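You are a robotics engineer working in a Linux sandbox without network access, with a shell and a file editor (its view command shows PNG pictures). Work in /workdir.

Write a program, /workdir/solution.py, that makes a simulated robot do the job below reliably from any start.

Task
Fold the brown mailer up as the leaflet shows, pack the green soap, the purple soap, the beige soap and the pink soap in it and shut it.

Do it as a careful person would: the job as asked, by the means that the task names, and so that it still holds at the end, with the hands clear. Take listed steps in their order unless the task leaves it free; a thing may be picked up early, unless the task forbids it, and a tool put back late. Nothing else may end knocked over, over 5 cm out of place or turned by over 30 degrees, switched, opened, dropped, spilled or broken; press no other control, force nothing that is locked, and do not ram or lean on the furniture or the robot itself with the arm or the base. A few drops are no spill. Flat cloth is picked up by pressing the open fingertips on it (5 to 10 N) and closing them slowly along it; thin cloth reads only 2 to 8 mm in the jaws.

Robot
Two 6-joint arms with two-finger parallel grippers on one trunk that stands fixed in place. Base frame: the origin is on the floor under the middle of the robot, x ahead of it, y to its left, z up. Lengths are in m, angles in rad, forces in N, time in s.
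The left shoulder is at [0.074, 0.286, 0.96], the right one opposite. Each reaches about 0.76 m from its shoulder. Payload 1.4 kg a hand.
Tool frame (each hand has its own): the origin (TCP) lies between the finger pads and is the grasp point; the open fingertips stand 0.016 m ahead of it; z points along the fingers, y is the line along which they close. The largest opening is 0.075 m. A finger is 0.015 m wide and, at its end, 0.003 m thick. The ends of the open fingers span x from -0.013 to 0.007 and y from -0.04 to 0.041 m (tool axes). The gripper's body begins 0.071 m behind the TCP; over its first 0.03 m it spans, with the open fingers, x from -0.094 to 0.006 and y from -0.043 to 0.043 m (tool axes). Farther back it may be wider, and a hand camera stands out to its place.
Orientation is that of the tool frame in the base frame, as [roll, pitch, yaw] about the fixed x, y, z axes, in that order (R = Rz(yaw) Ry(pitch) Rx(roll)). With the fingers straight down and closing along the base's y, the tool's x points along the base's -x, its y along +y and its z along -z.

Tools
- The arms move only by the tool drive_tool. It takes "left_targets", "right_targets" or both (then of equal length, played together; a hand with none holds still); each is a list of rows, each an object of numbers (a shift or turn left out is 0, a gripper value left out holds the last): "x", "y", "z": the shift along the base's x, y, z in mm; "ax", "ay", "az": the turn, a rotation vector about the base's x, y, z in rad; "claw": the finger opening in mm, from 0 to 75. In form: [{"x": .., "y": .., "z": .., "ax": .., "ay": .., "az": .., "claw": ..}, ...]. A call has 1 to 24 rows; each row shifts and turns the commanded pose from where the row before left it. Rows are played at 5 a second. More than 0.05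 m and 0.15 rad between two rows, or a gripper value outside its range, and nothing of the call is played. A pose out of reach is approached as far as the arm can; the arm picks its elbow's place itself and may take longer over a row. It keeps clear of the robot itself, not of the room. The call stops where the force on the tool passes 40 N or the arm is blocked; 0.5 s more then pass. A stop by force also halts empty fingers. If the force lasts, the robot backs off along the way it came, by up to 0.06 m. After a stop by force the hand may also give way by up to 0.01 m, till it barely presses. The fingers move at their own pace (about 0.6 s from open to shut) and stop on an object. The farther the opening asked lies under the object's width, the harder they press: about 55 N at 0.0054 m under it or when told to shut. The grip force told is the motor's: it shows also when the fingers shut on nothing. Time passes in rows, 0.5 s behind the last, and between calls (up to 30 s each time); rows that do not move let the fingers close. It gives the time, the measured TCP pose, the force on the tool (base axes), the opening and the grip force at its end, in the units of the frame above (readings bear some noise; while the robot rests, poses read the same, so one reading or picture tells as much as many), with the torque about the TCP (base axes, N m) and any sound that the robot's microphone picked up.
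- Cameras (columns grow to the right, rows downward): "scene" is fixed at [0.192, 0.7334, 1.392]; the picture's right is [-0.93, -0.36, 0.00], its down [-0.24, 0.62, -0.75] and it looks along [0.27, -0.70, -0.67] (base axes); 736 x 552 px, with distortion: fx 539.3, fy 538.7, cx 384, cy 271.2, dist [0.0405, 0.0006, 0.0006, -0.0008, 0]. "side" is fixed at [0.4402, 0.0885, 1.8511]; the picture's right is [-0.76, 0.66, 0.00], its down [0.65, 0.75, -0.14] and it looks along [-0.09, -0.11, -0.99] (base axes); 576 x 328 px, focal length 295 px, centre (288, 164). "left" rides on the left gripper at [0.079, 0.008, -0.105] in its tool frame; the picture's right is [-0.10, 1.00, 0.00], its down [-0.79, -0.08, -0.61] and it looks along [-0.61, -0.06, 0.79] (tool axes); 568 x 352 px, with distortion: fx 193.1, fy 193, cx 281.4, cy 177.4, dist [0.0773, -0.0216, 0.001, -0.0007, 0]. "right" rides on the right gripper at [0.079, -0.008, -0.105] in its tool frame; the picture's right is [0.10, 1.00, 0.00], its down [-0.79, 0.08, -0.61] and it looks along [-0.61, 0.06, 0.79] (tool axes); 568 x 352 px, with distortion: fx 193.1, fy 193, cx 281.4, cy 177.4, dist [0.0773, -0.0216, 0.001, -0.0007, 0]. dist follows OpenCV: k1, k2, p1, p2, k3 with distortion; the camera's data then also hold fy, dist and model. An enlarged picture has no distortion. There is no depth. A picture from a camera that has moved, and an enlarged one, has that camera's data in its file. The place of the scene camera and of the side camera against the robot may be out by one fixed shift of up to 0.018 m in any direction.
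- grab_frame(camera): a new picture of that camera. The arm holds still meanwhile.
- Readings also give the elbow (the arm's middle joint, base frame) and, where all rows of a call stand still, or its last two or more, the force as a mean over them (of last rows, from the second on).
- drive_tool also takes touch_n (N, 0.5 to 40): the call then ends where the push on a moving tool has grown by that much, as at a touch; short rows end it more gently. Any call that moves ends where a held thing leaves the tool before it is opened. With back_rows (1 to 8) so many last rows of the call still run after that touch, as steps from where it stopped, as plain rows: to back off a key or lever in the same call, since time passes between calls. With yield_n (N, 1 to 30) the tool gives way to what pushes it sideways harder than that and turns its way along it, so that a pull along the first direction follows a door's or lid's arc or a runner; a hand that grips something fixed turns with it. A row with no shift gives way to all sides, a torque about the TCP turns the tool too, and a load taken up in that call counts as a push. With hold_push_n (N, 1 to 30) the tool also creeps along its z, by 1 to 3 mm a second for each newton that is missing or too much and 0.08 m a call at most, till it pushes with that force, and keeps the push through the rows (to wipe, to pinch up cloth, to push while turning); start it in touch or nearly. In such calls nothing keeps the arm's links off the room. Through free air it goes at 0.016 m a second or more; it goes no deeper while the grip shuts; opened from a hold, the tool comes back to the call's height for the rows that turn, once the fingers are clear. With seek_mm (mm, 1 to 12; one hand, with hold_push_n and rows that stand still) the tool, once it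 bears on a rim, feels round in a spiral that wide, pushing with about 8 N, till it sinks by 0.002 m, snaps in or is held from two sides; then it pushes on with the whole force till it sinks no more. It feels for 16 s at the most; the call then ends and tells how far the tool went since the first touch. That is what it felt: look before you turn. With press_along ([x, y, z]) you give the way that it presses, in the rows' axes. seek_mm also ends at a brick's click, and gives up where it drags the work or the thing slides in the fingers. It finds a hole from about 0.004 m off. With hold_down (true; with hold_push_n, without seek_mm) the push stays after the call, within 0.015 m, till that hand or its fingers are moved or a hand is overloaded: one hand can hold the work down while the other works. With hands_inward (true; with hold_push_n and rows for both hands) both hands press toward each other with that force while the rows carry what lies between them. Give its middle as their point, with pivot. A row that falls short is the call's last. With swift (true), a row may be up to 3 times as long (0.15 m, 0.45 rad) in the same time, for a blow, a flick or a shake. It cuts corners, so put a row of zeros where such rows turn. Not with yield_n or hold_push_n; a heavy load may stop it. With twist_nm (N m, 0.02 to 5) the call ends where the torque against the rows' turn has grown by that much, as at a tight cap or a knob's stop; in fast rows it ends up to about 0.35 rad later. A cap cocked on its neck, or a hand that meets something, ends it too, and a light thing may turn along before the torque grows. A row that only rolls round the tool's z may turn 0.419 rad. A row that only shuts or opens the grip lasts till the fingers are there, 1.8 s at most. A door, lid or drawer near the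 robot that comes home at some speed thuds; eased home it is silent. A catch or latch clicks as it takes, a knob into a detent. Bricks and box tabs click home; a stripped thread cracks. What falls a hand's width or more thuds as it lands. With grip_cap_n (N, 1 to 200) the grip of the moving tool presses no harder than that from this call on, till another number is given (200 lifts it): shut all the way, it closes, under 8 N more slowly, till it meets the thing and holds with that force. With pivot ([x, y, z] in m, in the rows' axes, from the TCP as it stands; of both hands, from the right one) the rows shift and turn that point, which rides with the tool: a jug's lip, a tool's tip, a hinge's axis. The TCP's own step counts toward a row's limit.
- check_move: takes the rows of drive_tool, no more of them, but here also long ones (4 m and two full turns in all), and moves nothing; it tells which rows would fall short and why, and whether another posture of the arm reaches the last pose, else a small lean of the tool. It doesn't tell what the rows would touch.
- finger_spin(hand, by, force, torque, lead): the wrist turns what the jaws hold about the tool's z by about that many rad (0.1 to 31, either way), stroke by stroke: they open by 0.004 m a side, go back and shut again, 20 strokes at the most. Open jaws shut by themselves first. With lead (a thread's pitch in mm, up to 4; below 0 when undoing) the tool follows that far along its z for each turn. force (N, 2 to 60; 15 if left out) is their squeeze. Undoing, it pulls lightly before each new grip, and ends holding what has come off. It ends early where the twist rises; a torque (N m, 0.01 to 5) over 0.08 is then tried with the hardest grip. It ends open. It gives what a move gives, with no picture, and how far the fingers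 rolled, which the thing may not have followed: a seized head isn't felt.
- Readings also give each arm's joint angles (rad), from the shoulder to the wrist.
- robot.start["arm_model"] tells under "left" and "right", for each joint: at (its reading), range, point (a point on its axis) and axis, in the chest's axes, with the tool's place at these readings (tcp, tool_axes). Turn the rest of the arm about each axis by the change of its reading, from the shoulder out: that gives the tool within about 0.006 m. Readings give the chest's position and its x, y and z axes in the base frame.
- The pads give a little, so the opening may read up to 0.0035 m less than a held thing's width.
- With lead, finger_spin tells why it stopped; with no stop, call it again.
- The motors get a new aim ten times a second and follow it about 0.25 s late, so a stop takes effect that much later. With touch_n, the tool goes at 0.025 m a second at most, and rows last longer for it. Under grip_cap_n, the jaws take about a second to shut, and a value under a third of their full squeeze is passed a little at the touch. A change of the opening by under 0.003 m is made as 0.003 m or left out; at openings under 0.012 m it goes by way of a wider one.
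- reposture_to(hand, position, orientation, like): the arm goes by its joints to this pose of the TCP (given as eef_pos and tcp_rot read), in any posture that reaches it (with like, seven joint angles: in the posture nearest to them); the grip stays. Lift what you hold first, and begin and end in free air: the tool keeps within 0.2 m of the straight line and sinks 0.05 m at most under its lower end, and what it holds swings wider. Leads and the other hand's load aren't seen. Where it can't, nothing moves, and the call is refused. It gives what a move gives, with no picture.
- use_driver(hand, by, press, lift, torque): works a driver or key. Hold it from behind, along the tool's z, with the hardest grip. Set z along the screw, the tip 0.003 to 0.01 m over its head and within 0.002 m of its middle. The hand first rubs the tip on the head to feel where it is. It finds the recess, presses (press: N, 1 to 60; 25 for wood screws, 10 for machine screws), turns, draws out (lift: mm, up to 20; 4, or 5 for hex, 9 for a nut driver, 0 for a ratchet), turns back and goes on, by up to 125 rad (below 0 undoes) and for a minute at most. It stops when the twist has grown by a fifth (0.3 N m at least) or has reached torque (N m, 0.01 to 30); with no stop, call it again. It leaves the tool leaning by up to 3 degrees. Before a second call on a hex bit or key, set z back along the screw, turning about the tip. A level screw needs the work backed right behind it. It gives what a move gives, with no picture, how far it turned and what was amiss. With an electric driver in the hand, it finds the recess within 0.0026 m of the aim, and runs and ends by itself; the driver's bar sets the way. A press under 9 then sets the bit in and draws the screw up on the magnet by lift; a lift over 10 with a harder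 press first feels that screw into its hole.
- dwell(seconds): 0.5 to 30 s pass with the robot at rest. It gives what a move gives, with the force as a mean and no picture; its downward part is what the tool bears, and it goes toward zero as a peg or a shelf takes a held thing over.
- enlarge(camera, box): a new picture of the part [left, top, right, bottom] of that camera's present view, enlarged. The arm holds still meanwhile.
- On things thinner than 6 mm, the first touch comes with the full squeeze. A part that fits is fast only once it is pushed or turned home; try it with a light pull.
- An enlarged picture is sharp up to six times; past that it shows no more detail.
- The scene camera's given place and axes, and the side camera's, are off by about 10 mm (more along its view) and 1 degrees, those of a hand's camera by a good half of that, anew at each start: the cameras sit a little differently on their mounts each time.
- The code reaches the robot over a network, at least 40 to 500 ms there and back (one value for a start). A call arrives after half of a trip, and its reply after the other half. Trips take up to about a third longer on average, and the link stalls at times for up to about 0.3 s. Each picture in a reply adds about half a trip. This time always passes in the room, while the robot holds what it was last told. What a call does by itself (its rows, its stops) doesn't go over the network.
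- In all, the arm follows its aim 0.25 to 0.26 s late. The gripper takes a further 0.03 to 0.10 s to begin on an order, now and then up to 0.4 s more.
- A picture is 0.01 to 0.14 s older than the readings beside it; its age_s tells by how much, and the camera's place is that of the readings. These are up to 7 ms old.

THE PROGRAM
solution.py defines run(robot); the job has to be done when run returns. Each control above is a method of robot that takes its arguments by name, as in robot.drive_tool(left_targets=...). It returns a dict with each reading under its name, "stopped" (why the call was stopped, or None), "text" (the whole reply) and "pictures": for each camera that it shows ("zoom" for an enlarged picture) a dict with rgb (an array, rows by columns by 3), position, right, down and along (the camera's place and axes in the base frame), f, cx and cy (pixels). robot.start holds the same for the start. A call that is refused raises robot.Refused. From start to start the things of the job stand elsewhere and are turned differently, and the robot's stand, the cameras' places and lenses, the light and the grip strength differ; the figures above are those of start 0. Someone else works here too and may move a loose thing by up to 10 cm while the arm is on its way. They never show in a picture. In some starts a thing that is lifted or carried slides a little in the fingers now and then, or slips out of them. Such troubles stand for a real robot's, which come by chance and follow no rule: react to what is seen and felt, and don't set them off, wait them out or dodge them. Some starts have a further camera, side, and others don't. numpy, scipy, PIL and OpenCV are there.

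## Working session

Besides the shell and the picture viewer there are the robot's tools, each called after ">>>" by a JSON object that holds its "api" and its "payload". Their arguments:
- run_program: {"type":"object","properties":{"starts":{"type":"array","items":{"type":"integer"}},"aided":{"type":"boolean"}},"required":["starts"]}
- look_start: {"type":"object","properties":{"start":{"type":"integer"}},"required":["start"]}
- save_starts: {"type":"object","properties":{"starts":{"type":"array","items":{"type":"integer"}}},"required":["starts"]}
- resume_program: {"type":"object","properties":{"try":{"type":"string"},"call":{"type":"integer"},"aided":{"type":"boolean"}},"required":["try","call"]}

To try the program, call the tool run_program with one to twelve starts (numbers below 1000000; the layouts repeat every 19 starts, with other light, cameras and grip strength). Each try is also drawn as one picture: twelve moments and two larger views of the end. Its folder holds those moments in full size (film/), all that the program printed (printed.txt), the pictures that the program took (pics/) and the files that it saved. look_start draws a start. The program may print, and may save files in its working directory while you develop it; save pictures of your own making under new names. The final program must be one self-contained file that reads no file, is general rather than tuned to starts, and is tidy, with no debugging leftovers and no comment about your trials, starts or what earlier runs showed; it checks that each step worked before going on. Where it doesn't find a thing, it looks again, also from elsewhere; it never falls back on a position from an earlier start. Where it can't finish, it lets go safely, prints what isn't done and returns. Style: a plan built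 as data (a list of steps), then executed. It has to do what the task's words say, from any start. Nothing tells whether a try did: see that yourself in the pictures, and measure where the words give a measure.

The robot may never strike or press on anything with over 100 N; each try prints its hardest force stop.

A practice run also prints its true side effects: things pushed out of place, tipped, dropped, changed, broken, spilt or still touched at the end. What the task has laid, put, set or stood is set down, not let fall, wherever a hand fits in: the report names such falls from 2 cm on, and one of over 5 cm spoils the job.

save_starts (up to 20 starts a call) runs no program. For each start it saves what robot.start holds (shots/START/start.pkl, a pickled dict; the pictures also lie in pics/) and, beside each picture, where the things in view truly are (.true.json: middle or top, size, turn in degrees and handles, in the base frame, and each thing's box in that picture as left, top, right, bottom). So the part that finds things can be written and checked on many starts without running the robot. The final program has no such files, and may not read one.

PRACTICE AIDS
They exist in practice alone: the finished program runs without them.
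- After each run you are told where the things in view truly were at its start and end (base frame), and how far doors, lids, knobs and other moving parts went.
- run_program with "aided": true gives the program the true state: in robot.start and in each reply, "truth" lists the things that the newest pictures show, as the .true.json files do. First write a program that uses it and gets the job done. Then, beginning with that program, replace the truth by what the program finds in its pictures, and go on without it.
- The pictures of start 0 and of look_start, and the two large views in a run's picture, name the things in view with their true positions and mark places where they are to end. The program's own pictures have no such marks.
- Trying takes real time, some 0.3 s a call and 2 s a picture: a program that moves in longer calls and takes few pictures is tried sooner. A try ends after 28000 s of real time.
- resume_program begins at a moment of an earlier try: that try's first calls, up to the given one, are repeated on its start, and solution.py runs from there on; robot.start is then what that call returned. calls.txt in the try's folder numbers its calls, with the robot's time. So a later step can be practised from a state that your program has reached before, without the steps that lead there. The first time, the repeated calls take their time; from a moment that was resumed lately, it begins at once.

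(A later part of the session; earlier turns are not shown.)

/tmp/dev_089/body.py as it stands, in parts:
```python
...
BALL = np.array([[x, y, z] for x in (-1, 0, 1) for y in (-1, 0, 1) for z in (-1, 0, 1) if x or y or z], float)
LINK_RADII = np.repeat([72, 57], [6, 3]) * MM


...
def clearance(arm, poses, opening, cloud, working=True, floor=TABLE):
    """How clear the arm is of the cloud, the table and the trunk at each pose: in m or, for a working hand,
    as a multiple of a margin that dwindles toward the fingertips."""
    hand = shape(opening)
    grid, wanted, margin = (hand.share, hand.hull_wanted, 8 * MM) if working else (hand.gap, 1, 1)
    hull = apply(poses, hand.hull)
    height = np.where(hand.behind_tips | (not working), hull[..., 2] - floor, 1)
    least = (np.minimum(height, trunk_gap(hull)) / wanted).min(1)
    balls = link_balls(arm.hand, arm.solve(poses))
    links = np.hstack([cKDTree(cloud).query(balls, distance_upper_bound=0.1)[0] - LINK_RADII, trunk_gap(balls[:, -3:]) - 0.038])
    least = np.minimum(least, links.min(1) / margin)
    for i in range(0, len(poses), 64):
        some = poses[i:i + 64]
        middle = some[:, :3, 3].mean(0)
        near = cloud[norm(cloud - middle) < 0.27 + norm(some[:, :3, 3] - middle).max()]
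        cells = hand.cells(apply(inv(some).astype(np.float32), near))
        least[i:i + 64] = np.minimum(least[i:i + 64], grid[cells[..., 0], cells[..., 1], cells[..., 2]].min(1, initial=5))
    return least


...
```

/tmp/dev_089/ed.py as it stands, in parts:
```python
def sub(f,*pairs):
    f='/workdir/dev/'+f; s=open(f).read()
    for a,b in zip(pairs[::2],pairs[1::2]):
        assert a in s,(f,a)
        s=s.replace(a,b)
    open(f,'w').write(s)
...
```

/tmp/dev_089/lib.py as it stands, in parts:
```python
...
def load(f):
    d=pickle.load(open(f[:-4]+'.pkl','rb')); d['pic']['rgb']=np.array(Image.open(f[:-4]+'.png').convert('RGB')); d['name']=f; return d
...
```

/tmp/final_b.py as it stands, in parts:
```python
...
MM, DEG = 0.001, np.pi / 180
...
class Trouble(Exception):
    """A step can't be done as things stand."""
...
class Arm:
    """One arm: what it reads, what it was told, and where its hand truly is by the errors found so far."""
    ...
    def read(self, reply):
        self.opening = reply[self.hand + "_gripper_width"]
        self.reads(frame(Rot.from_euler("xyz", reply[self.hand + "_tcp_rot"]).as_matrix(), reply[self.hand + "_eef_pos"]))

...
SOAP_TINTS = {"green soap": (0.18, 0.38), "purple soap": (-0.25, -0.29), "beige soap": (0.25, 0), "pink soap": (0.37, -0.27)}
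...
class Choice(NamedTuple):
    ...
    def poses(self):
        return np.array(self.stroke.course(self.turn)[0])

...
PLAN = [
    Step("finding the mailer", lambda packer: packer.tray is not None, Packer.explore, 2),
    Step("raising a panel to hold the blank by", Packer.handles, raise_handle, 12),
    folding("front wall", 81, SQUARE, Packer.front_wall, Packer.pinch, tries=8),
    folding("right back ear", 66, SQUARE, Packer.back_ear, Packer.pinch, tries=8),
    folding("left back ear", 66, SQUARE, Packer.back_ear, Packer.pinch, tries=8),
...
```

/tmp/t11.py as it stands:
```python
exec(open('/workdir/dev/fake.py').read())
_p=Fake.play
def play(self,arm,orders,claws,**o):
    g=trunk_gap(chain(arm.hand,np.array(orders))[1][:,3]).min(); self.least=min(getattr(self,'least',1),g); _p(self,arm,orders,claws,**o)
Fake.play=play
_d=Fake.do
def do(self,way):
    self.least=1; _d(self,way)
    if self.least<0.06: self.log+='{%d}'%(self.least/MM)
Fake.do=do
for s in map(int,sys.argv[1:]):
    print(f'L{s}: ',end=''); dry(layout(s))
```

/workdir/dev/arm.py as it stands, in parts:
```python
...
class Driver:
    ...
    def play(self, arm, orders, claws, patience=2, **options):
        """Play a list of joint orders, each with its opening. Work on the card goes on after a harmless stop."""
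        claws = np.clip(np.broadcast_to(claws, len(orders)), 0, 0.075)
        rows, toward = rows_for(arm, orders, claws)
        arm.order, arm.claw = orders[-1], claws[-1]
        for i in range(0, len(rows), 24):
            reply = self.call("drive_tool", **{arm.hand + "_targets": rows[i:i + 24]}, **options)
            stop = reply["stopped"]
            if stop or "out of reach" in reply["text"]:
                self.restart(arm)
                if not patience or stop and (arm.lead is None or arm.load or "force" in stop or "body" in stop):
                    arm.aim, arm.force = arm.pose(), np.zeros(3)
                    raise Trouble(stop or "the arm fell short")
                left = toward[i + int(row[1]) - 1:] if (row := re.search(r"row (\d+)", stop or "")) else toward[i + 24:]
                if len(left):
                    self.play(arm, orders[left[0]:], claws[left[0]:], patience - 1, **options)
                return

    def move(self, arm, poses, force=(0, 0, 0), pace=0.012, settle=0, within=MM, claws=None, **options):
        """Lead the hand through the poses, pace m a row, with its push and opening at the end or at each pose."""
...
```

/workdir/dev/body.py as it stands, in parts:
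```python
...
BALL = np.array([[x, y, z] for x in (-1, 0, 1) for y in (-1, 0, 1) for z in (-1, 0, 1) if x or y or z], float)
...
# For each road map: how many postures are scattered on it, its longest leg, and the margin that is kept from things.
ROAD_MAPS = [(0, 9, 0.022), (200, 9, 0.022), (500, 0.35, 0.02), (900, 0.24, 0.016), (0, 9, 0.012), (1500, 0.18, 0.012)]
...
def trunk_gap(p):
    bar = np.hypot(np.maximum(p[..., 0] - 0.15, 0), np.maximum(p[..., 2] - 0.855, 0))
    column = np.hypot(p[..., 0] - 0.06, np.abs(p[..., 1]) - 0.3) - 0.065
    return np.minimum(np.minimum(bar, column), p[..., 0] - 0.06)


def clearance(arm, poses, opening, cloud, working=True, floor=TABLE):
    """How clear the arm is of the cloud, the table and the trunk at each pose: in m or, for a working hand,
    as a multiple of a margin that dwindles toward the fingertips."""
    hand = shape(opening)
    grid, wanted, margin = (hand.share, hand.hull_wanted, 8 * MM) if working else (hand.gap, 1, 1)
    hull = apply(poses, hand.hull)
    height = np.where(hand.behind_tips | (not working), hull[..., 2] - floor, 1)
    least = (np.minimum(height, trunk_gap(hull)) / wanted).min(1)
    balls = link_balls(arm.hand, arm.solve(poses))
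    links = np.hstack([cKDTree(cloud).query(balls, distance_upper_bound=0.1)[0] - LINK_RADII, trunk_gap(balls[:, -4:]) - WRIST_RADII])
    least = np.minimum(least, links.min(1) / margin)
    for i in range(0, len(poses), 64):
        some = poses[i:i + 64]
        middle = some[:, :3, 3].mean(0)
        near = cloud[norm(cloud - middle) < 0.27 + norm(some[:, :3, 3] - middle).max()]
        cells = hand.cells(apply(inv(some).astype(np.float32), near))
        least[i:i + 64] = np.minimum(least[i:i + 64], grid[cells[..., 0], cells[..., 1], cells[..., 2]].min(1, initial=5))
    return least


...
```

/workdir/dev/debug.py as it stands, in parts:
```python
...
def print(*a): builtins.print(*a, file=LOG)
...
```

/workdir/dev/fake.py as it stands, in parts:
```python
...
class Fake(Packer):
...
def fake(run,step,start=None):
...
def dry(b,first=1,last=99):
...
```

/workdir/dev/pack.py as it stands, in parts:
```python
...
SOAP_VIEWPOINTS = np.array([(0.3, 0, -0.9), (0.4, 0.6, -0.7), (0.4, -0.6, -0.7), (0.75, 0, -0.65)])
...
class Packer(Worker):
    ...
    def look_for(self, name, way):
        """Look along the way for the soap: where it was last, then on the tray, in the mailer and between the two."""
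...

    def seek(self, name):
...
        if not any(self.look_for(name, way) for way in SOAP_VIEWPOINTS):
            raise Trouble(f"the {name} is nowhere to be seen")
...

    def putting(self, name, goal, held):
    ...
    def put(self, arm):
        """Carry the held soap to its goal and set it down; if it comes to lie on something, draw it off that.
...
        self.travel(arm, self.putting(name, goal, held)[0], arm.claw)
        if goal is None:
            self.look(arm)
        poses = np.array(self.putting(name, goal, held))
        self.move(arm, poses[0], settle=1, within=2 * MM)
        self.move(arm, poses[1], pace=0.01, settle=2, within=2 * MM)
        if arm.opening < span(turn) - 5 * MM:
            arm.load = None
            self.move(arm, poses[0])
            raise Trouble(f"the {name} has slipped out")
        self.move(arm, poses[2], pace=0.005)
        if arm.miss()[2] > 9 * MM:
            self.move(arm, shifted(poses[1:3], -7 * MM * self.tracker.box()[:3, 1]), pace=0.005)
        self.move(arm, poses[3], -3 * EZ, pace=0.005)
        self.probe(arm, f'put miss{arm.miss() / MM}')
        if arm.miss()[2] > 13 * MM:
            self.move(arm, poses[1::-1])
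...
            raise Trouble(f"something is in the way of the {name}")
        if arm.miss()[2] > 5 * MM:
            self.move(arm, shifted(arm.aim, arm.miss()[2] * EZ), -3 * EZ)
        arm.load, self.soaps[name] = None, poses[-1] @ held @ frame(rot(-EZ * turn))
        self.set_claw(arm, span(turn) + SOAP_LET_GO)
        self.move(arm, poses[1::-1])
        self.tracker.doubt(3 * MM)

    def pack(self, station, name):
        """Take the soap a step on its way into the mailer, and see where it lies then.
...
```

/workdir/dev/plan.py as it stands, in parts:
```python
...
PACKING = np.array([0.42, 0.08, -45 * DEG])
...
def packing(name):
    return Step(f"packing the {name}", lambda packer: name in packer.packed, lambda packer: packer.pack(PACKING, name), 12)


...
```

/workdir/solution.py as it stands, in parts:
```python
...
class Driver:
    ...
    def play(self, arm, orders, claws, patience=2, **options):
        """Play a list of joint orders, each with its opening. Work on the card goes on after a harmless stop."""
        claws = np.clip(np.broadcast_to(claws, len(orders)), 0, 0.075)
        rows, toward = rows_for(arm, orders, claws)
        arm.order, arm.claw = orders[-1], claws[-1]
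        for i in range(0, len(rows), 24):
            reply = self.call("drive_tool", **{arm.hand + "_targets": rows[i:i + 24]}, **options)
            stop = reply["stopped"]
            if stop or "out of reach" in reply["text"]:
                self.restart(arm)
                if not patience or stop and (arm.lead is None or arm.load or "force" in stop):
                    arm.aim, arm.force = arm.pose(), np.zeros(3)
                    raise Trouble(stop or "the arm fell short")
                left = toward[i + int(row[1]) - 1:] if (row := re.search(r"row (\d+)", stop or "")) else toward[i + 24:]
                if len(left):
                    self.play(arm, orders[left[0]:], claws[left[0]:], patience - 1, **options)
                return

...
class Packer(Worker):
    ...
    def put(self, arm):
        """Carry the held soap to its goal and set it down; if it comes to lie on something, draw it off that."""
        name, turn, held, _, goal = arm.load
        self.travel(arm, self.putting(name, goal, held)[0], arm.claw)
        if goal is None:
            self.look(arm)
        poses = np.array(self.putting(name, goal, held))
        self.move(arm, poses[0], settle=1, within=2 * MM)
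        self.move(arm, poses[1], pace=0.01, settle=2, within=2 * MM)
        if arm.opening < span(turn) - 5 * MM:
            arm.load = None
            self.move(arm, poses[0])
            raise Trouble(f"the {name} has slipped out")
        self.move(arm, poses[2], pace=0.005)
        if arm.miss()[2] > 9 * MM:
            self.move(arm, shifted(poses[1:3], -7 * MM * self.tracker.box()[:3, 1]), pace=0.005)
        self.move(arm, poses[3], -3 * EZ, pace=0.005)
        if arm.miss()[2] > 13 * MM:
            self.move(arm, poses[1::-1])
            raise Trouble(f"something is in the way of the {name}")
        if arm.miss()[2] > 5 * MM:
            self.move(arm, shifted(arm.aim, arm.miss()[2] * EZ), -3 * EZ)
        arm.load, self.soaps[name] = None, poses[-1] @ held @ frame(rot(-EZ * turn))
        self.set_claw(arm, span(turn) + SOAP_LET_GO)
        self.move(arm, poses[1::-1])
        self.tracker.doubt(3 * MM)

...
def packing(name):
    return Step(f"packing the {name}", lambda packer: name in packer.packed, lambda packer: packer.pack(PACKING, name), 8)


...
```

```bash
cd /workdir && grep -h "!! c.*stopped" runs/08[0-9]_*/log.txt | sed 's/.*stopped in row [0-9]* ([a-z]* hand): //; s/ at [0-9]* N.*//' | cut -c1-70 | sort | uniq -c | sort -rn | head; cat > /tmp/p5.py <<'E'
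import sys; sys.path.insert(0,'/workdir/dev')
from ed import *
sub('body.py','LINK_RADII = np.repeat([72, 57], [6, 3]) * MM\n','LINK_RADII, WRIST_RADII = np.repeat([72, 57], [6, 3]) * MM, np.array([51, 38, 38, 38]) * MM\n',
    'trunk_gap(balls[:, -3:]) - 0.038','trunk_gap(balls[:, -4:]) - WRIST_RADII')
sub('arm.py','arm.load or "force" in stop)','arm.load or "force" in stop or "body" in stop)')
sub('pack.py','''    def seek(self, name):
        if not any(self.look_for(name, way) for way in SOAP_VIEWPOINTS):
            raise Trouble(f"the {name} is nowhere to be seen")
''','''    def seek(self, name):
        """Find the soap, and then the loose ones that aren't known yet, since they have to be kept clear of."""
        if not any(self.look_for(name, way) for way in SOAP_VIEWPOINTS):
            raise Trouble(f"the {name} is nowhere to be seen")
        for way, other in itertools.product(SOAP_VIEWPOINTS[1:], SOAP_TINTS):
            if self.soaps[other] is None and other not in self.packed:
                self.look_for(other, way)
''','''        """Carry the held soap to its goal and set it down; if it comes to lie on something, draw it off that."""
        name, turn, held, _, goal = arm.load''','''        """Carry the held soap to its goal and set it down; if it comes to lie on something, draw it off that.
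        If it still doesn't come down, it is to go back where it came from; the mailer is given a second try first."""
        name, turn, held, origin, goal = arm.load''',
'''            self.move(arm, poses[1::-1])
            raise Trouble(f"something is in the way of the {name}")''','''            self.move(arm, poses[1::-1])
            if goal is not None or self.troubled:
                arm.load = arm.load._replace(goal=origin)
            raise Trouble(f"something is in the way of the {name}")''')
sub('plan.py','packer.pack(PACKING, name), 8)','packer.pack(PACKING, name), 12)')
E
python3 /tmp/p5.py; sed -i 's/self.least<0.066/self.least<0.06/' /tmp/t11.py
export OMP_NUM_THREADS=1 OPENBLAS_NUM_THREADS=1; (timeout 560 python3 /tmp/t11.py 0 2 4 6 8 10 12 14 16 18 > /tmp/a.txt 2>&1 &  timeout 560 python3 /tmp/t11.py 1 3 5 7 9 11 13 15 17 > /tmp/b.txt 2>&1; wait); cat /tmp/a.txt /tmp/b.txt
```

```text
     64 the held thing left the tool; the commanded pose is now the measured o
     11 the arm was blocked; the commanded pose is now the measured one
     10 the force on the tool passed its limit
      1    !! c900 stopped: stopped (right hand): the held thing left the tool
      1    !! c644 stopped: stopped (right hand): the held thing left the tool
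      1    !! c618 stopped: stopped (right hand): the held thing left the tool
      1    !! c617 stopped: stopped (right hand): the held thing left the tool
L0: 1PPb 2CCb 3 4PB 5T 6b 7B 8b 9CB 10 11cs 12s 13S 14S 15Ct 16t 17t 18t 19Cb 20B 21t 22CS 23t ok
L2: 1PB 2 3Pb 4PB 5H 6cb 7B 8cb 9CB{54} 10 11s 12s 13S 14S 15Ct 16t 17t 18t 19Cb 20B 21t 22CS 23t ok
L4: 1PPb 2Cb 3 4PB 5T 6b 7B 8Cb 9CB 10 11cs 12s 13S 14S 15t 16t 17t 18t 19b 20B 21t 22CS 23t ok
L6: 1Pb 2 3CPb 4PCB 5T 6Cb 7B 8Cb 9B 10 11Cs 12s 13S 14S 15T 16CT 17T 18T 19Cb 20B 21t 22CS 23t ok
L8: 1Pb 2 3CPb 4PB 5cH 6b 7B 8cb 9CB 10 11cs 12s 13S 14S 15Ct 16t 17t 18tt 19Cb 20B 21t 22CS 23t ok
L10: 1Pb 2 3CPb 4PB 5H 6b 7B 8cb{58} 9CcB 10 11cs 12s 13S 14S 15ct 16t 17t 18t 19Cb 20B 21t 22CS 23t ok
L12: 1PB 2 3Pb 4PB 5cH 6b 7B 8cb 9CB 10 11s 12s 13S 14S 15tct 16tt 17t 18t 19Cb 20B 21t 22CS 23t ok
L14: 1Pb 2 3CPb 4PB 5cT 6Cb 7B 8Cb 9CB 10 11s 12s 13S 14S 15t 16Tt 17t 18T 19b 20CB 21t 22CS 23t ok
L16: 1Pb 2 3Pb 4PB 5T 6b 7B 8b 9CB 10 11cs 12s 13S 14S 15ct 16t 17t 18t 19Cb 20B 21t 22CS 23t ok
L18: 1Pb 2 3CPb 4PB 5H 6Cb 7B 8cb 9CB 10 11cs 12s 13S 14S 15ct 16t 17Ct L1: 1Pb 2 3CPb 4PB 5H 6b 7B 8cb{59} 9CB 10 11cs 12s 13S 14S 15t 16t 17t 18t 19b 20B 21t 22CS 23t ok
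L3: 1Pb 2 3Pb 4CPB 5CT 6b 7CB 8Cb 9CB 10 11Cs 12s 13S 14S 15t 16t 17Ct 18t 19b 20CB 21t 22CS 23t ok
L5: 1Pb 2 3Pb 4PB 5CH 6b 7B 8Cb 9CB 10 11cs 12s 13S 14S 15t 16t 17t 18t 19b 20B 21t 22CS 23t ok
L7: 1Pb 2CPb 3 4PB 5CT 6Cb 7CB 8Cb 9CB 10 11Cs 12s 13S 14S 15Ct 16t 17t 18T 19Cb 20B 21t 22CS 23t ok
L9: 1Pb 2 3CPb 4PB 5H 6b 7B 8cb 9B 10 11cs 12s 13S 14S 15t 16t 17t 18t 19b 20B 21t 22S 23t ok
L11: 1PB 2 3Pb 4PB 5H 6cb 7B 8cb 9CB 10 11cs 12s 13S 14S 15t 16t 17t 18t 19b 20B 21t 22CS 23t ok
L13: 1Pb 2CPb 3 4PB 5CT 6Cb 7B 8b 9B 10 11Cs 12s 13S 14S 15Ct 16t 17Ct 18tt 19Cb 20B 21t 22CS 23t ok
L15: 1PPb 2Cb 3 4PB 5CH 6b 7B 8b 9CB 10 11cs 12s 13S 14S 15t 16t 17t 18t 19b 20B 21t 22S 23t ok
L17: 1Pb 2 3CPb 4PB 5H 6b 7B 8Cb 9CB 10 11s 12s 13S 14S 15ct 16t 17t 18t 19b 20CB 21t 22S 23t ok
```

```bash
cd /workdir && grep -c "WRIST_RADII" dev/body.py && export OMP_NUM_THREADS=1 OPENBLAS_NUM_THREADS=1 && cat > /tmp/t12.py <<'E'
exec(open('/workdir/dev/fake.py').read())
# the soap is blocked twice in the mailer: it should go back, be taken afresh and be packed
b=fake('089',26,60) ; k=[i for i,s in enumerate(PLAN) if 'packing' in s.what and not s.done(b)][0]
_m=Arm.miss; n=[0]; _p=Fake.put
def put(self,arm):
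    n[0]+=1; print('put',n[0],'goal','mailer' if arm.load.goal is None else 'tray',file=sys.stderr)
    Arm.miss=(lambda a:np.array([0,0,0.02])) if n[0]<=2 else _m
    try: _p(self,arm)
    finally: Arm.miss=_m
Fake.put=put
dry(b,k,k+1); print(b.packed)
E
(timeout 400 python3 /tmp/t11.py 18 > /tmp/a.txt 2>&1 & timeout 400 python3 /tmp/t12.py > /tmp/b.txt 2>&1; wait); cat /tmp/a.txt /tmp/b.txt; python3 dev/final.py && cp solution.py /tmp/final_c.py && diff /tmp/final_b.py /tmp/final_c.py | grep -c '^[<>]'; grep -n -i "probe\|DBG\|pickle\|open(\|trial\|truth" solution.py
```

```text
2
L18: 1Pb 2 3CPb 4PB 5H 6Cb 7B 8cb 9CB 10 11cs 12s 13S 14S 15ct 16t 17Ct 18Ctt 19Cb 20B 21t 22CS 23t ok
put 1 goal mailer
put 2 goal mailer
put 3 goal tray
put 4 goal mailer
18CtCt !{'something is in the way of the pink soap'} ok
{'green soap', 'pink soap', 'beige soap', 'purple soap'}
unused ['_', 'data', 'run']
2412 lines; longest 157
19
```

```bash
cd /workdir && cmp solution.py /tmp/final_c.py && echo same && wc -l solution.py && ls runs | tail -15
```

```text
same
2412 solution.py
091_start129
091_start131
091_start132
092_start138
092_start139
092_start140
092_start141
092_start142
092_start143
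092_start144
092_start145
092_start146
092_start147
092_start149
092_start150
```

>>> {"api": "run_program", "payload": {"starts": [164,160,153,154,165,152,155,156,162,167,170,158], "aided": false}}

```text
start 164: the program ran to its end; ended at 2341 s after 1242 calls; force stops 0; side effects: none; picture: runs/093_start164/film.png
truly, at the start (base frame, m): brown mailer middle [0.331, 0.079, 0.741], turned -112.0 degrees; green soap middle [0.327, -0.282, 0.754], turned -89.0 degrees; brown mailer inside top [0.335, 0.078, 0.742], turned -112.0 degrees; purple soap middle [0.335, -0.36, 0.754], turned -86.0 degrees; beige soap middle [0.399, -0.276, 0.754], turned -83.0 degrees; pink soap middle [0.406, -0.353, 0.754], turned -80.0 degrees; brown mailer right outer wall middle [0.289, -0.026, 0.741], turned to -0.0 degrees (shut 90.0, open 0.0); brown mailer right wall top middle [0.278, -0.053, 0.741], turned to 0.0 degrees (shut 90.0, open 0.0); brown mailer right inner wall middle [0.267, -0.08, 0.741], turned to 0.0 degrees (shut 90.0, open 0.0); brown mailer right front ear middle [0.216, 0.009, 0.741], turned to -0.0 degrees (shut 90.0, open 0.0); green soap tray middle [0.367, -0.318, 0.745], turned -85.0 degrees; brown mailer right back ear middle [0.366, -0.052, 0.741], turned to 0.0 degrees (shut 90.0, open 0.0); brown mailer front wall middle [0.255, 0.11, 0.741], turned to 0.0 degrees (shut 90.0, open 0.0); brown mailer back wall middle [0.408, 0.048, 0.741], turned to -0.0 degrees (shut 90.0, open 0.0); brown mailer right lid wing middle [0.449, -0.072, 0.741], turned to 0.0 degrees (shut 90.0, open 0.0); brown mailer lid middle [0.483, 0.018, 0.741], turned to -0.0 degrees (shut 90.0, open 0.0)
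truly, at the end (base frame, m): brown mailer middle [0.409, 0.08, 0.741], turned -37.0 degrees; green soap middle [0.398, 0.121, 0.752], turned -39.0 degrees; brown mailer inside top [0.411, 0.083, 0.742], turned -37.0 degrees; purple soap middle [0.451, 0.084, 0.752], turned 143.0 degrees; green soap tray middle [0.367, -0.318, 0.745], turned -85.0 degrees; pink face cloth middle [0.61, 0.594, 0.758], its own corners [[0.585, 0.61, 0.743], [0.484, 0.586, 0.745], [0.524, 0.569, 0.763], [0.68, 0.516, 0.743]], 36% lying open; brown mailer left back ear middle [0.361, 0.155, 0.766], turned to 89.5 degrees (shut 90.0, open 0.0); brown mailer left wall top middle [0.342, 0.13, 0.794], turned to 87.1 degrees (shut 90.0, open 0.0); brown mailer left outer wall middle [0.339, 0.132, 0.768], turned to 89.5 degrees (shut 90.0, open 0.0); brown mailer left inner wall middle [0.344, 0.128, 0.768], turned to 92.1 degrees (shut 90.0, open 0.0); brown mailer left lid wing middle [0.347, 0.126, 0.772], turned to 88.8 degrees (shut 90.0, open 0.0); brown mailer back wall middle [0.443, 0.124, 0.768], turned to 90.8 degrees (shut 90.0, open 0.0); brown mailer left front ear middle [0.323, 0.105, 0.766], turned to 89.5 degrees (shut 90.0, open 0.0); brown mailer lid middle [0.409, 0.08, 0.792], turned to 91.5 degrees (shut 90.0, open 0.0)
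truly, parts that move: brown mailer right outer wall turns from 90 (shut) to 0 (open) degrees: -0 at the start, -0 to 90.7 on the way, 89.5 at the end; brown mailer right wall top turns from 90 (shut) to 0 (open) degrees: 0 at the start, 0 to 100.4 on the way, 84.8 at the end; brown mailer right inner wall turns from 90 (shut) to 0 (open) degrees: 0 at the start, 0 to 107.3 on the way, 94.9 at the end; brown mailer right front ear turns from 90 (shut) to 0 (open) degrees: -0 at the start, -13.6 to 146.9 on the way, 89.5 at the end; brown mailer right back ear turns from 90 (shut) to 0 (open) degrees: 0 at the start, 0 to 142 on the way, 89.5 at the end; brown mailer front wall turns from 90 (shut) to 0 (open) degrees: 0 at the start, 0 to 142.4 on the way, 89.4 at the end; brown mailer back wall turns from 90 (shut) to 0 (open) degrees: -0 at the start, -0.3 to 91.2 on the way, 90.8 at the end; brown mailer right lid wing turns from 90 (shut) to 0 (open) degrees: 0 at the start, 0 to 157.2 on the way, 93.1 at the end
packing the purple soap: the fingers missed the purple soap
The mailer is packed and shut.

start 160: the program ran to its end; ended at 1961 s after 1054 calls; force stops 0; side effects: none; picture: runs/093_start160/film.png
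truly, at the start (base frame, m): brown mailer middle [0.499, 0.132, 0.741], turned -7.0 degrees; green soap middle [0.494, -0.227, 0.754], turned -15.0 degrees; brown mailer inside top [0.499, 0.136, 0.742], turned -7.0 degrees; purple soap middle [0.571, -0.241, 0.754], turned -12.0 degrees; beige soap middle [0.507, -0.157, 0.754], turned -9.0 degrees; pink soap middle [0.584, -0.171, 0.754], turned -6.0 degrees; green soap tray middle [0.539, -0.199, 0.745], turned -10.0 degrees; brown mailer left inner wall middle [0.329, 0.153, 0.741], turned to 0.0 degrees (shut 90.0, open 0.0); brown mailer left wall top middle [0.357, 0.149, 0.741], turned to 0.0 degrees (shut 90.0, open 0.0); brown mailer left front ear middle [0.381, 0.065, 0.741], turned to -0.0 degrees (shut 90.0, open 0.0); brown mailer left outer wall middle [0.386, 0.146, 0.741], turned to -0.0 degrees (shut 90.0, open 0.0); brown mailer front wall middle [0.489, 0.05, 0.741], turned to 0.0 degrees (shut 90.0, open 0.0); brown mailer left back ear middle [0.401, 0.226, 0.741], turned to 0.0 degrees (shut 90.0, open 0.0); brown mailer right front ear middle [0.597, 0.038, 0.741], turned to -0.0 degrees (shut 90.0, open 0.0); brown mailer left lid wing middle [0.423, 0.308, 0.741], turned to 0.0 degrees (shut 90.0, open 0.0); brown mailer back wall middle [0.509, 0.214, 0.741], turned to -0.0 degrees (shut 90.0, open 0.0)
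truly, at the end (base frame, m): brown mailer middle [0.418, 0.082, 0.741], turned -33.0 degrees; green soap middle [0.406, 0.122, 0.752], turned -35.0 degrees; brown mailer inside top [0.42, 0.085, 0.742], turned -33.0 degrees; purple soap middle [0.456, 0.085, 0.752], turned -33.0 degrees; beige soap middle [0.376, 0.08, 0.752], turned -34.0 degrees; pink soap middle [0.427, 0.041, 0.752], turned -33.0 degrees; brown mailer left back ear middle [0.364, 0.154, 0.766], turned to 89.5 degrees (shut 90.0, open 0.0); brown mailer left wall top middle [0.347, 0.128, 0.794], turned to 85.9 degrees (shut 90.0, open 0.0); brown mailer left outer wall middle [0.345, 0.13, 0.768], turned to 89.5 degrees (shut 90.0, open 0.0); brown mailer left inner wall middle [0.35, 0.126, 0.768], turned to 93.3 degrees (shut 90.0, open 0.0); brown mailer left lid wing middle [0.355, 0.123, 0.772], turned to 95.5 degrees (shut 90.0, open 0.0); green soap tray middle [0.539, -0.199, 0.745], turned -10.0 degrees; brown mailer back wall middle [0.448, 0.129, 0.768], turned to 90.8 degrees (shut 90.0, open 0.0); brown mailer left front ear middle [0.33, 0.101, 0.766], turned to 89.5 degrees (shut 90.0, open 0.0); brown mailer lid middle [0.418, 0.082, 0.792], turned to 91.5 degrees (shut 90.0, open 0.0)
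truly, parts that move: brown mailer left inner wall turns from 90 (shut) to 0 (open) degrees: 0 at the start, 0 to 99.5 on the way, 93.3 at the end; brown mailer left wall top turns from 90 (shut) to 0 (open) degrees: 0 at the start, 0 to 101.3 on the way, 85.9 at the end; brown mailer left front ear turns from 90 (shut) to 0 (open) degrees: -0 at the start, -22.7 to 148.8 on the way, 89.5 at the end; brown mailer left outer wall turns from 90 (shut) to 0 (open) degrees: -0 at the start, -0 to 90.5 on the way, 89.5 at the end; brown mailer front wall turns from 90 (shut) to 0 (open) degrees: 0 at the start, 0 to 145.6 on the way, 89.4 at the end; brown mailer left back ear turns from 90 (shut) to 0 (open) degrees: 0 at the start, 0 to 147.1 on the way, 89.5 at the end; brown mailer right front ear turns from 90 (shut) to 0 (open) degrees: -0 at the start, -23 to 150.2 on the way, 89.5 at the end; brown mailer left lid wing turns from 90 (shut) to 0 (open) degrees: 0 at the start, 0 to 161.3 on the way, 95.5 at the end
packing the purple soap: the fingers missed the purple soap
The mailer is packed and shut.

start 153: the program ran to its end; ended at 1872 s after 987 calls; force stops 0; side effects: none; picture: runs/093_start153/film.png
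truly, at the start (base frame, m): brown mailer middle [0.437, 0.117, 0.741], turned -19.0 degrees; green soap middle [0.524, -0.123, 0.754], turned -177.0 degrees; brown mailer inside top [0.439, 0.121, 0.742], turned -19.0 degrees; purple soap middle [0.447, -0.132, 0.754], turned -174.0 degrees; beige soap middle [0.533, -0.194, 0.754], turned -171.0 degrees; pink soap middle [0.456, -0.204, 0.754], turned -168.0 degrees; brown mailer left front ear middle [0.308, 0.077, 0.741], turned to -0.0 degrees (shut 90.0, open 0.0); brown mailer left outer wall middle [0.33, 0.155, 0.741], turned to -0.0 degrees (shut 90.0, open 0.0); brown mailer left wall top middle [0.303, 0.165, 0.741], turned to 0.0 degrees (shut 90.0, open 0.0); brown mailer left inner wall middle [0.276, 0.174, 0.741], turned to 0.0 degrees (shut 90.0, open 0.0); brown mailer front wall middle [0.41, 0.04, 0.741], turned to 0.0 degrees (shut 90.0, open 0.0); brown mailer left back ear middle [0.362, 0.23, 0.741], turned to 0.0 degrees (shut 90.0, open 0.0); brown mailer back wall middle [0.465, 0.195, 0.741], turned to -0.0 degrees (shut 90.0, open 0.0); brown mailer left lid wing middle [0.401, 0.305, 0.741], turned to 0.0 degrees (shut 90.0, open 0.0); brown mailer right front ear middle [0.513, 0.005, 0.741], turned to -0.0 degrees (shut 90.0, open 0.0); brown mailer right outer wall middle [0.545, 0.08, 0.741], turned to -0.0 degrees (shut 90.0, open 0.0)
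truly, at the end (base frame, m): brown mailer middle [0.421, 0.087, 0.741], turned -32.0 degrees; green soap middle [0.409, 0.129, 0.752], turned 147.0 degrees; brown mailer inside top [0.423, 0.09, 0.742], turned -32.0 degrees; purple soap middle [0.46, 0.099, 0.752], turned 149.0 degrees; beige soap middle [0.384, 0.094, 0.752], turned 147.0 degrees; pink soap middle [0.431, 0.045, 0.752], turned -31.0 degrees; brown mailer left back ear middle [0.366, 0.158, 0.766], turned to 89.5 degrees (shut 90.0, open 0.0); brown mailer left wall top middle [0.349, 0.132, 0.794], turned to 85.1 degrees (shut 90.0, open 0.0); brown mailer left outer wall middle [0.347, 0.133, 0.768], turned to 89.5 degrees (shut 90.0, open 0.0); brown mailer left inner wall middle [0.352, 0.13, 0.768], turned to 94.1 degrees (shut 90.0, open 0.0); brown mailer left lid wing middle [0.356, 0.127, 0.772], turned to 93.8 degrees (shut 90.0, open 0.0); green soap tray middle [0.49, -0.163, 0.745], turned -173.0 degrees; brown mailer back wall middle [0.45, 0.134, 0.768], turned to 90.8 degrees (shut 90.0, open 0.0); brown mailer left front ear middle [0.332, 0.105, 0.766], turned to 89.5 degrees (shut 90.0, open 0.0); brown mailer lid middle [0.421, 0.088, 0.792], turned to 91.5 degrees (shut 90.0, open 0.0); pink face cloth middle [0.66, 0.694, 0.758], its own corners [[0.635, 0.711, 0.743], [0.534, 0.686, 0.745], [0.574, 0.669, 0.763], [0.73, 0.616, 0.743]], 36% lying open
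truly, parts that move: brown mailer left front ear turns from 90 (shut) to 0 (open) degrees: -0 at the start, -38 to 146.6 on the way, 89.5 at the end; brown mailer left outer wall turns from 90 (shut) to 0 (open) degrees: -0 at the start, -0 to 90.5 on the way, 89.5 at the end; brown mailer left wall top turns from 90 (shut) to 0 (open) degrees: 0 at the start, 0 to 101.2 on the way, 85.1 at the end; brown mailer left inner wall turns from 90 (shut) to 0 (open) degrees: 0 at the start, 0 to 106.7 on the way, 94.1 at the end; brown mailer front wall turns from 90 (shut) to 0 (open) degrees: 0 at the start, 0 to 150.5 on the way, 89.4 at the end; brown mailer left back ear turns from 90 (shut) to 0 (open) degrees: 0 at the start, 0 to 144.4 on the way, 89.5 at the end; brown mailer back wall turns from 90 (shut) to 0 (open) degrees: -0 at the start, -0 to 91.5 on the way, 90.8 at the end; brown mailer left lid wing turns from 90 (shut) to 0 (open) degrees: 0 at the start, 0 to 158.2 on the way, 93.8 at the end
The mailer is packed and shut.

start 154: the program ran to its end; ended at 2143 s after 1110 calls; force stops 0; side effects: none; picture: runs/093_start154/film.png
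truly, at the start (base frame, m): brown mailer middle [0.356, 0.137, 0.741], turned -114.0 degrees; green soap middle [0.367, -0.236, 0.754], turned -153.0 degrees; brown mailer inside top [0.359, 0.136, 0.742], turned -114.0 degrees; purple soap middle [0.301, -0.276, 0.754], turned -150.0 degrees; beige soap middle [0.405, -0.297, 0.754], turned -147.0 degrees; pink soap middle [0.338, -0.338, 0.754], turned -144.0 degrees; brown mailer right wall top middle [0.298, 0.007, 0.741], turned to 0.0 degrees (shut 90.0, open 0.0); brown mailer right inner wall middle [0.286, -0.019, 0.741], turned to 0.0 degrees (shut 90.0, open 0.0); brown mailer right outer wall middle [0.31, 0.034, 0.741], turned to -0.0 degrees (shut 90.0, open 0.0); brown mailer right front ear middle [0.237, 0.071, 0.741], turned to -0.0 degrees (shut 90.0, open 0.0); brown mailer right back ear middle [0.386, 0.005, 0.741], turned to 0.0 degrees (shut 90.0, open 0.0); brown mailer front wall middle [0.281, 0.171, 0.741], turned to 0.0 degrees (shut 90.0, open 0.0); green soap tray middle [0.353, -0.287, 0.745], turned -148.0 degrees; brown mailer back wall middle [0.431, 0.104, 0.741], turned to -0.0 degrees (shut 90.0, open 0.0); brown mailer right lid wing middle [0.468, -0.018, 0.741], turned to 0.0 degrees (shut 90.0, open 0.0); brown mailer lid middle [0.505, 0.071, 0.741], turned to -0.0 degrees (shut 90.0, open 0.0)
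truly, at the end (base frame, m): brown mailer middle [0.423, 0.092, 0.741], turned -33.0 degrees; green soap middle [0.407, 0.128, 0.752], turned -38.0 degrees; brown mailer inside top [0.425, 0.095, 0.742], turned -33.0 degrees; purple soap middle [0.463, 0.094, 0.752], turned -35.0 degrees; beige soap middle [0.383, 0.091, 0.752], turned -33.0 degrees; pink soap middle [0.434, 0.047, 0.752], turned -34.0 degrees; green soap tray middle [0.353, -0.287, 0.745], turned -148.0 degrees; pink face cloth middle [0.61, 0.594, 0.758], its own corners [[0.585, 0.61, 0.743], [0.484, 0.586, 0.745], [0.524, 0.569, 0.763], [0.68, 0.516, 0.743]], 36% lying open; brown mailer left back ear middle [0.368, 0.164, 0.766], turned to 89.5 degrees (shut 90.0, open 0.0); brown mailer left wall top middle [0.351, 0.137, 0.794], turned to 87.6 degrees (shut 90.0, open 0.0); brown mailer left outer wall middle [0.349, 0.139, 0.768], turned to 89.5 degrees (shut 90.0, open 0.0); brown mailer left lid wing middle [0.357, 0.133, 0.772], turned to 88.8 degrees (shut 90.0, open 0.0); brown mailer left inner wall middle [0.354, 0.135, 0.768], turned to 91.6 degrees (shut 90.0, open 0.0); brown mailer back wall middle [0.453, 0.139, 0.768], turned to 90.8 degrees (shut 90.0, open 0.0); brown mailer left front ear middle [0.334, 0.11, 0.766], turned to 89.5 degrees (shut 90.0, open 0.0); brown mailer lid middle [0.423, 0.092, 0.792], turned to 91.5 degrees (shut 90.0, open 0.0)
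truly, parts that move: brown mailer right wall top turns from 90 (shut) to 0 (open) degrees: 0 at the start, 0 to 99.3 on the way, 83.9 at the end; brown mailer right inner wall turns from 90 (shut) to 0 (open) degrees: 0 at the start, 0 to 109.6 on the way, 95.3 at the end; brown mailer right outer wall turns from 90 (shut) to 0 (open) degrees: -0 at the start, -0 to 91.7 on the way, 89.5 at the end; brown mailer right front ear turns from 90 (shut) to 0 (open) degrees: -0 at the start, -6.6 to 146.9 on the way, 89.5 at the end; brown mailer right back ear turns from 90 (shut) to 0 (open) degrees: 0 at the start, 0 to 143.6 on the way, 89.5 at the end; brown mailer front wall turns from 90 (shut) to 0 (open) degrees: 0 at the start, 0 to 139 on the way, 89.4 at the end; brown mailer back wall turns from 90 (shut) to 0 (open) degrees: -0 at the start, -0.1 to 91.2 on the way, 90.8 at the end; brown mailer right lid wing turns from 90 (shut) to 0 (open) degrees: 0 at the start, -0.4 to 144.2 on the way, 88.8 at the end
rolling the right wall in: the fingers missed the card
The mailer is packed and shut.

start 165: the program ran to its end; ended at 2188 s after 1144 calls; force stops 0; side effects: none; picture: runs/093_start165/film.png
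truly, at the start (base frame, m): brown mailer middle [0.482, 0.268, 0.741], turned -96.0 degrees; green soap middle [0.527, -0.05, 0.754], turned -55.0 degrees; brown mailer inside top [0.486, 0.268, 0.742], turned -96.0 degrees; purple soap middle [0.577, -0.11, 0.754], turned -52.0 degrees; beige soap middle [0.583, -0.004, 0.754], turned -49.0 degrees; pink soap middle [0.633, -0.064, 0.754], turned -46.0 degrees; brown mailer right front ear middle [0.39, 0.169, 0.741], turned to -0.0 degrees (shut 90.0, open 0.0); brown mailer front wall middle [0.401, 0.277, 0.741], turned to 0.0 degrees (shut 90.0, open 0.0); brown mailer right outer wall middle [0.47, 0.156, 0.741], turned to -0.0 degrees (shut 90.0, open 0.0); brown mailer right wall top middle [0.467, 0.127, 0.741], turned to 0.0 degrees (shut 90.0, open 0.0); brown mailer right inner wall middle [0.463, 0.098, 0.741], turned to 0.0 degrees (shut 90.0, open 0.0); brown mailer left front ear middle [0.414, 0.385, 0.741], turned to -0.0 degrees (shut 90.0, open 0.0); brown mailer right back ear middle [0.551, 0.151, 0.741], turned to 0.0 degrees (shut 90.0, open 0.0); green soap tray middle [0.58, -0.057, 0.745], turned -50.0 degrees; brown mailer back wall middle [0.565, 0.259, 0.741], turned to -0.0 degrees (shut 90.0, open 0.0); brown mailer left outer wall middle [0.495, 0.381, 0.741], turned to -0.0 degrees (shut 90.0, open 0.0)
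truly, at the end (base frame, m): brown mailer middle [0.489, 0.132, 0.741], turned -47.0 degrees; green soap middle [0.483, 0.172, 0.752], turned -47.0 degrees; purple soap middle [0.525, 0.124, 0.752], turned -46.0 degrees; beige soap middle [0.455, 0.143, 0.752], turned -47.0 degrees; pink soap middle [0.493, 0.093, 0.752], turned -46.0 degrees; brown mailer left wall top middle [0.431, 0.194, 0.794], turned to 90.2 degrees (shut 90.0, open 0.0); brown mailer left back ear middle [0.454, 0.215, 0.766], turned to 89.5 degrees (shut 90.0, open 0.0); brown mailer left outer wall middle [0.429, 0.196, 0.768], turned to 89.5 degrees (shut 90.0, open 0.0); brown mailer left inner wall middle [0.433, 0.191, 0.768], turned to 89.0 degrees (shut 90.0, open 0.0); brown mailer left lid wing middle [0.437, 0.187, 0.772], turned to 93.9 degrees (shut 90.0, open 0.0); brown mailer left front ear middle [0.408, 0.172, 0.766], turned to 89.5 degrees (shut 90.0, open 0.0); brown mailer back wall middle [0.53, 0.17, 0.768], turned to 90.8 degrees (shut 90.0, open 0.0); brown mailer lid middle [0.489, 0.132, 0.792], turned to 91.5 degrees (shut 90.0, open 0.0); brown mailer tuck flap middle [0.449, 0.095, 0.766], turned to 88.0 degrees (shut 90.0, open 0.0); brown mailer front wall middle [0.447, 0.093, 0.767], turned to 89.4 degrees (shut 90.0, open 0.0)
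truly, parts that move: brown mailer right front ear turns from 90 (shut) to 0 (open) degrees: -0 at the start, -18.8 to 156.7 on the way, 89.5 at the end; brown mailer front wall turns from 90 (shut) to 0 (open) degrees: 0 at the start, 0 to 144.1 on the way, 89.4 at the end; brown mailer right outer wall turns from 90 (shut) to 0 (open) degrees: -0 at the start, -0 to 90.6 on the way, 89.5 at the end; brown mailer right wall top turns from 90 (shut) to 0 (open) degrees: 0 at the start, 0 to 101 on the way, 83.8 at the end; brown mailer right inner wall turns from 90 (shut) to 0 (open) degrees: 0 at the start, 0 to 107.3 on the way, 95.4 at the end; brown mailer left front ear turns from 90 (shut) to 0 (open) degrees: -0 at the start, -18.4 to 147.4 on the way, 89.5 at the end; brown mailer right back ear turns from 90 (shut) to 0 (open) degrees: 0 at the start, 0 to 158.1 on the way, 89.5 at the end; brown mailer back wall turns from 90 (shut) to 0 (open) degrees: -0 at the start, -0 to 91.4 on the way, 90.8 at the end
The mailer is packed and shut.

start 152: the program ran to its end; ended at 2046 s after 1043 calls; force stops 0; side effects: none; picture: runs/093_start152/film.png
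truly, at the start (base frame, m): brown mailer middle [0.339, 0.204, 0.741], turned -64.0 degrees; green soap middle [0.52, -0.24, 0.754], turned 100.0 degrees; brown mailer inside top [0.342, 0.206, 0.742], turned -64.0 degrees; purple soap middle [0.5, -0.164, 0.754], turned 103.0 degrees; beige soap middle [0.45, -0.258, 0.754], turned 106.0 degrees; pink soap middle [0.43, -0.182, 0.754], turned 109.0 degrees; brown mailer right front ear middle [0.314, 0.071, 0.741], turned to -0.0 degrees (shut 90.0, open 0.0); brown mailer front wall middle [0.265, 0.168, 0.741], turned to 0.0 degrees (shut 90.0, open 0.0); brown mailer right outer wall middle [0.388, 0.102, 0.741], turned to -0.0 degrees (shut 90.0, open 0.0); brown mailer right wall top middle [0.401, 0.076, 0.741], turned to 0.0 degrees (shut 90.0, open 0.0); brown mailer right inner wall middle [0.414, 0.05, 0.741], turned to 0.0 degrees (shut 90.0, open 0.0); brown mailer right back ear middle [0.459, 0.142, 0.741], turned to 0.0 degrees (shut 90.0, open 0.0); brown mailer back wall middle [0.413, 0.24, 0.741], turned to -0.0 degrees (shut 90.0, open 0.0); brown mailer left front ear middle [0.218, 0.266, 0.741], turned to -0.0 degrees (shut 90.0, open 0.0); brown mailer left outer wall middle [0.289, 0.306, 0.741], turned to -0.0 degrees (shut 90.0, open 0.0); brown mailer left wall top middle [0.276, 0.332, 0.741], turned to 0.0 degrees (shut 90.0, open 0.0)
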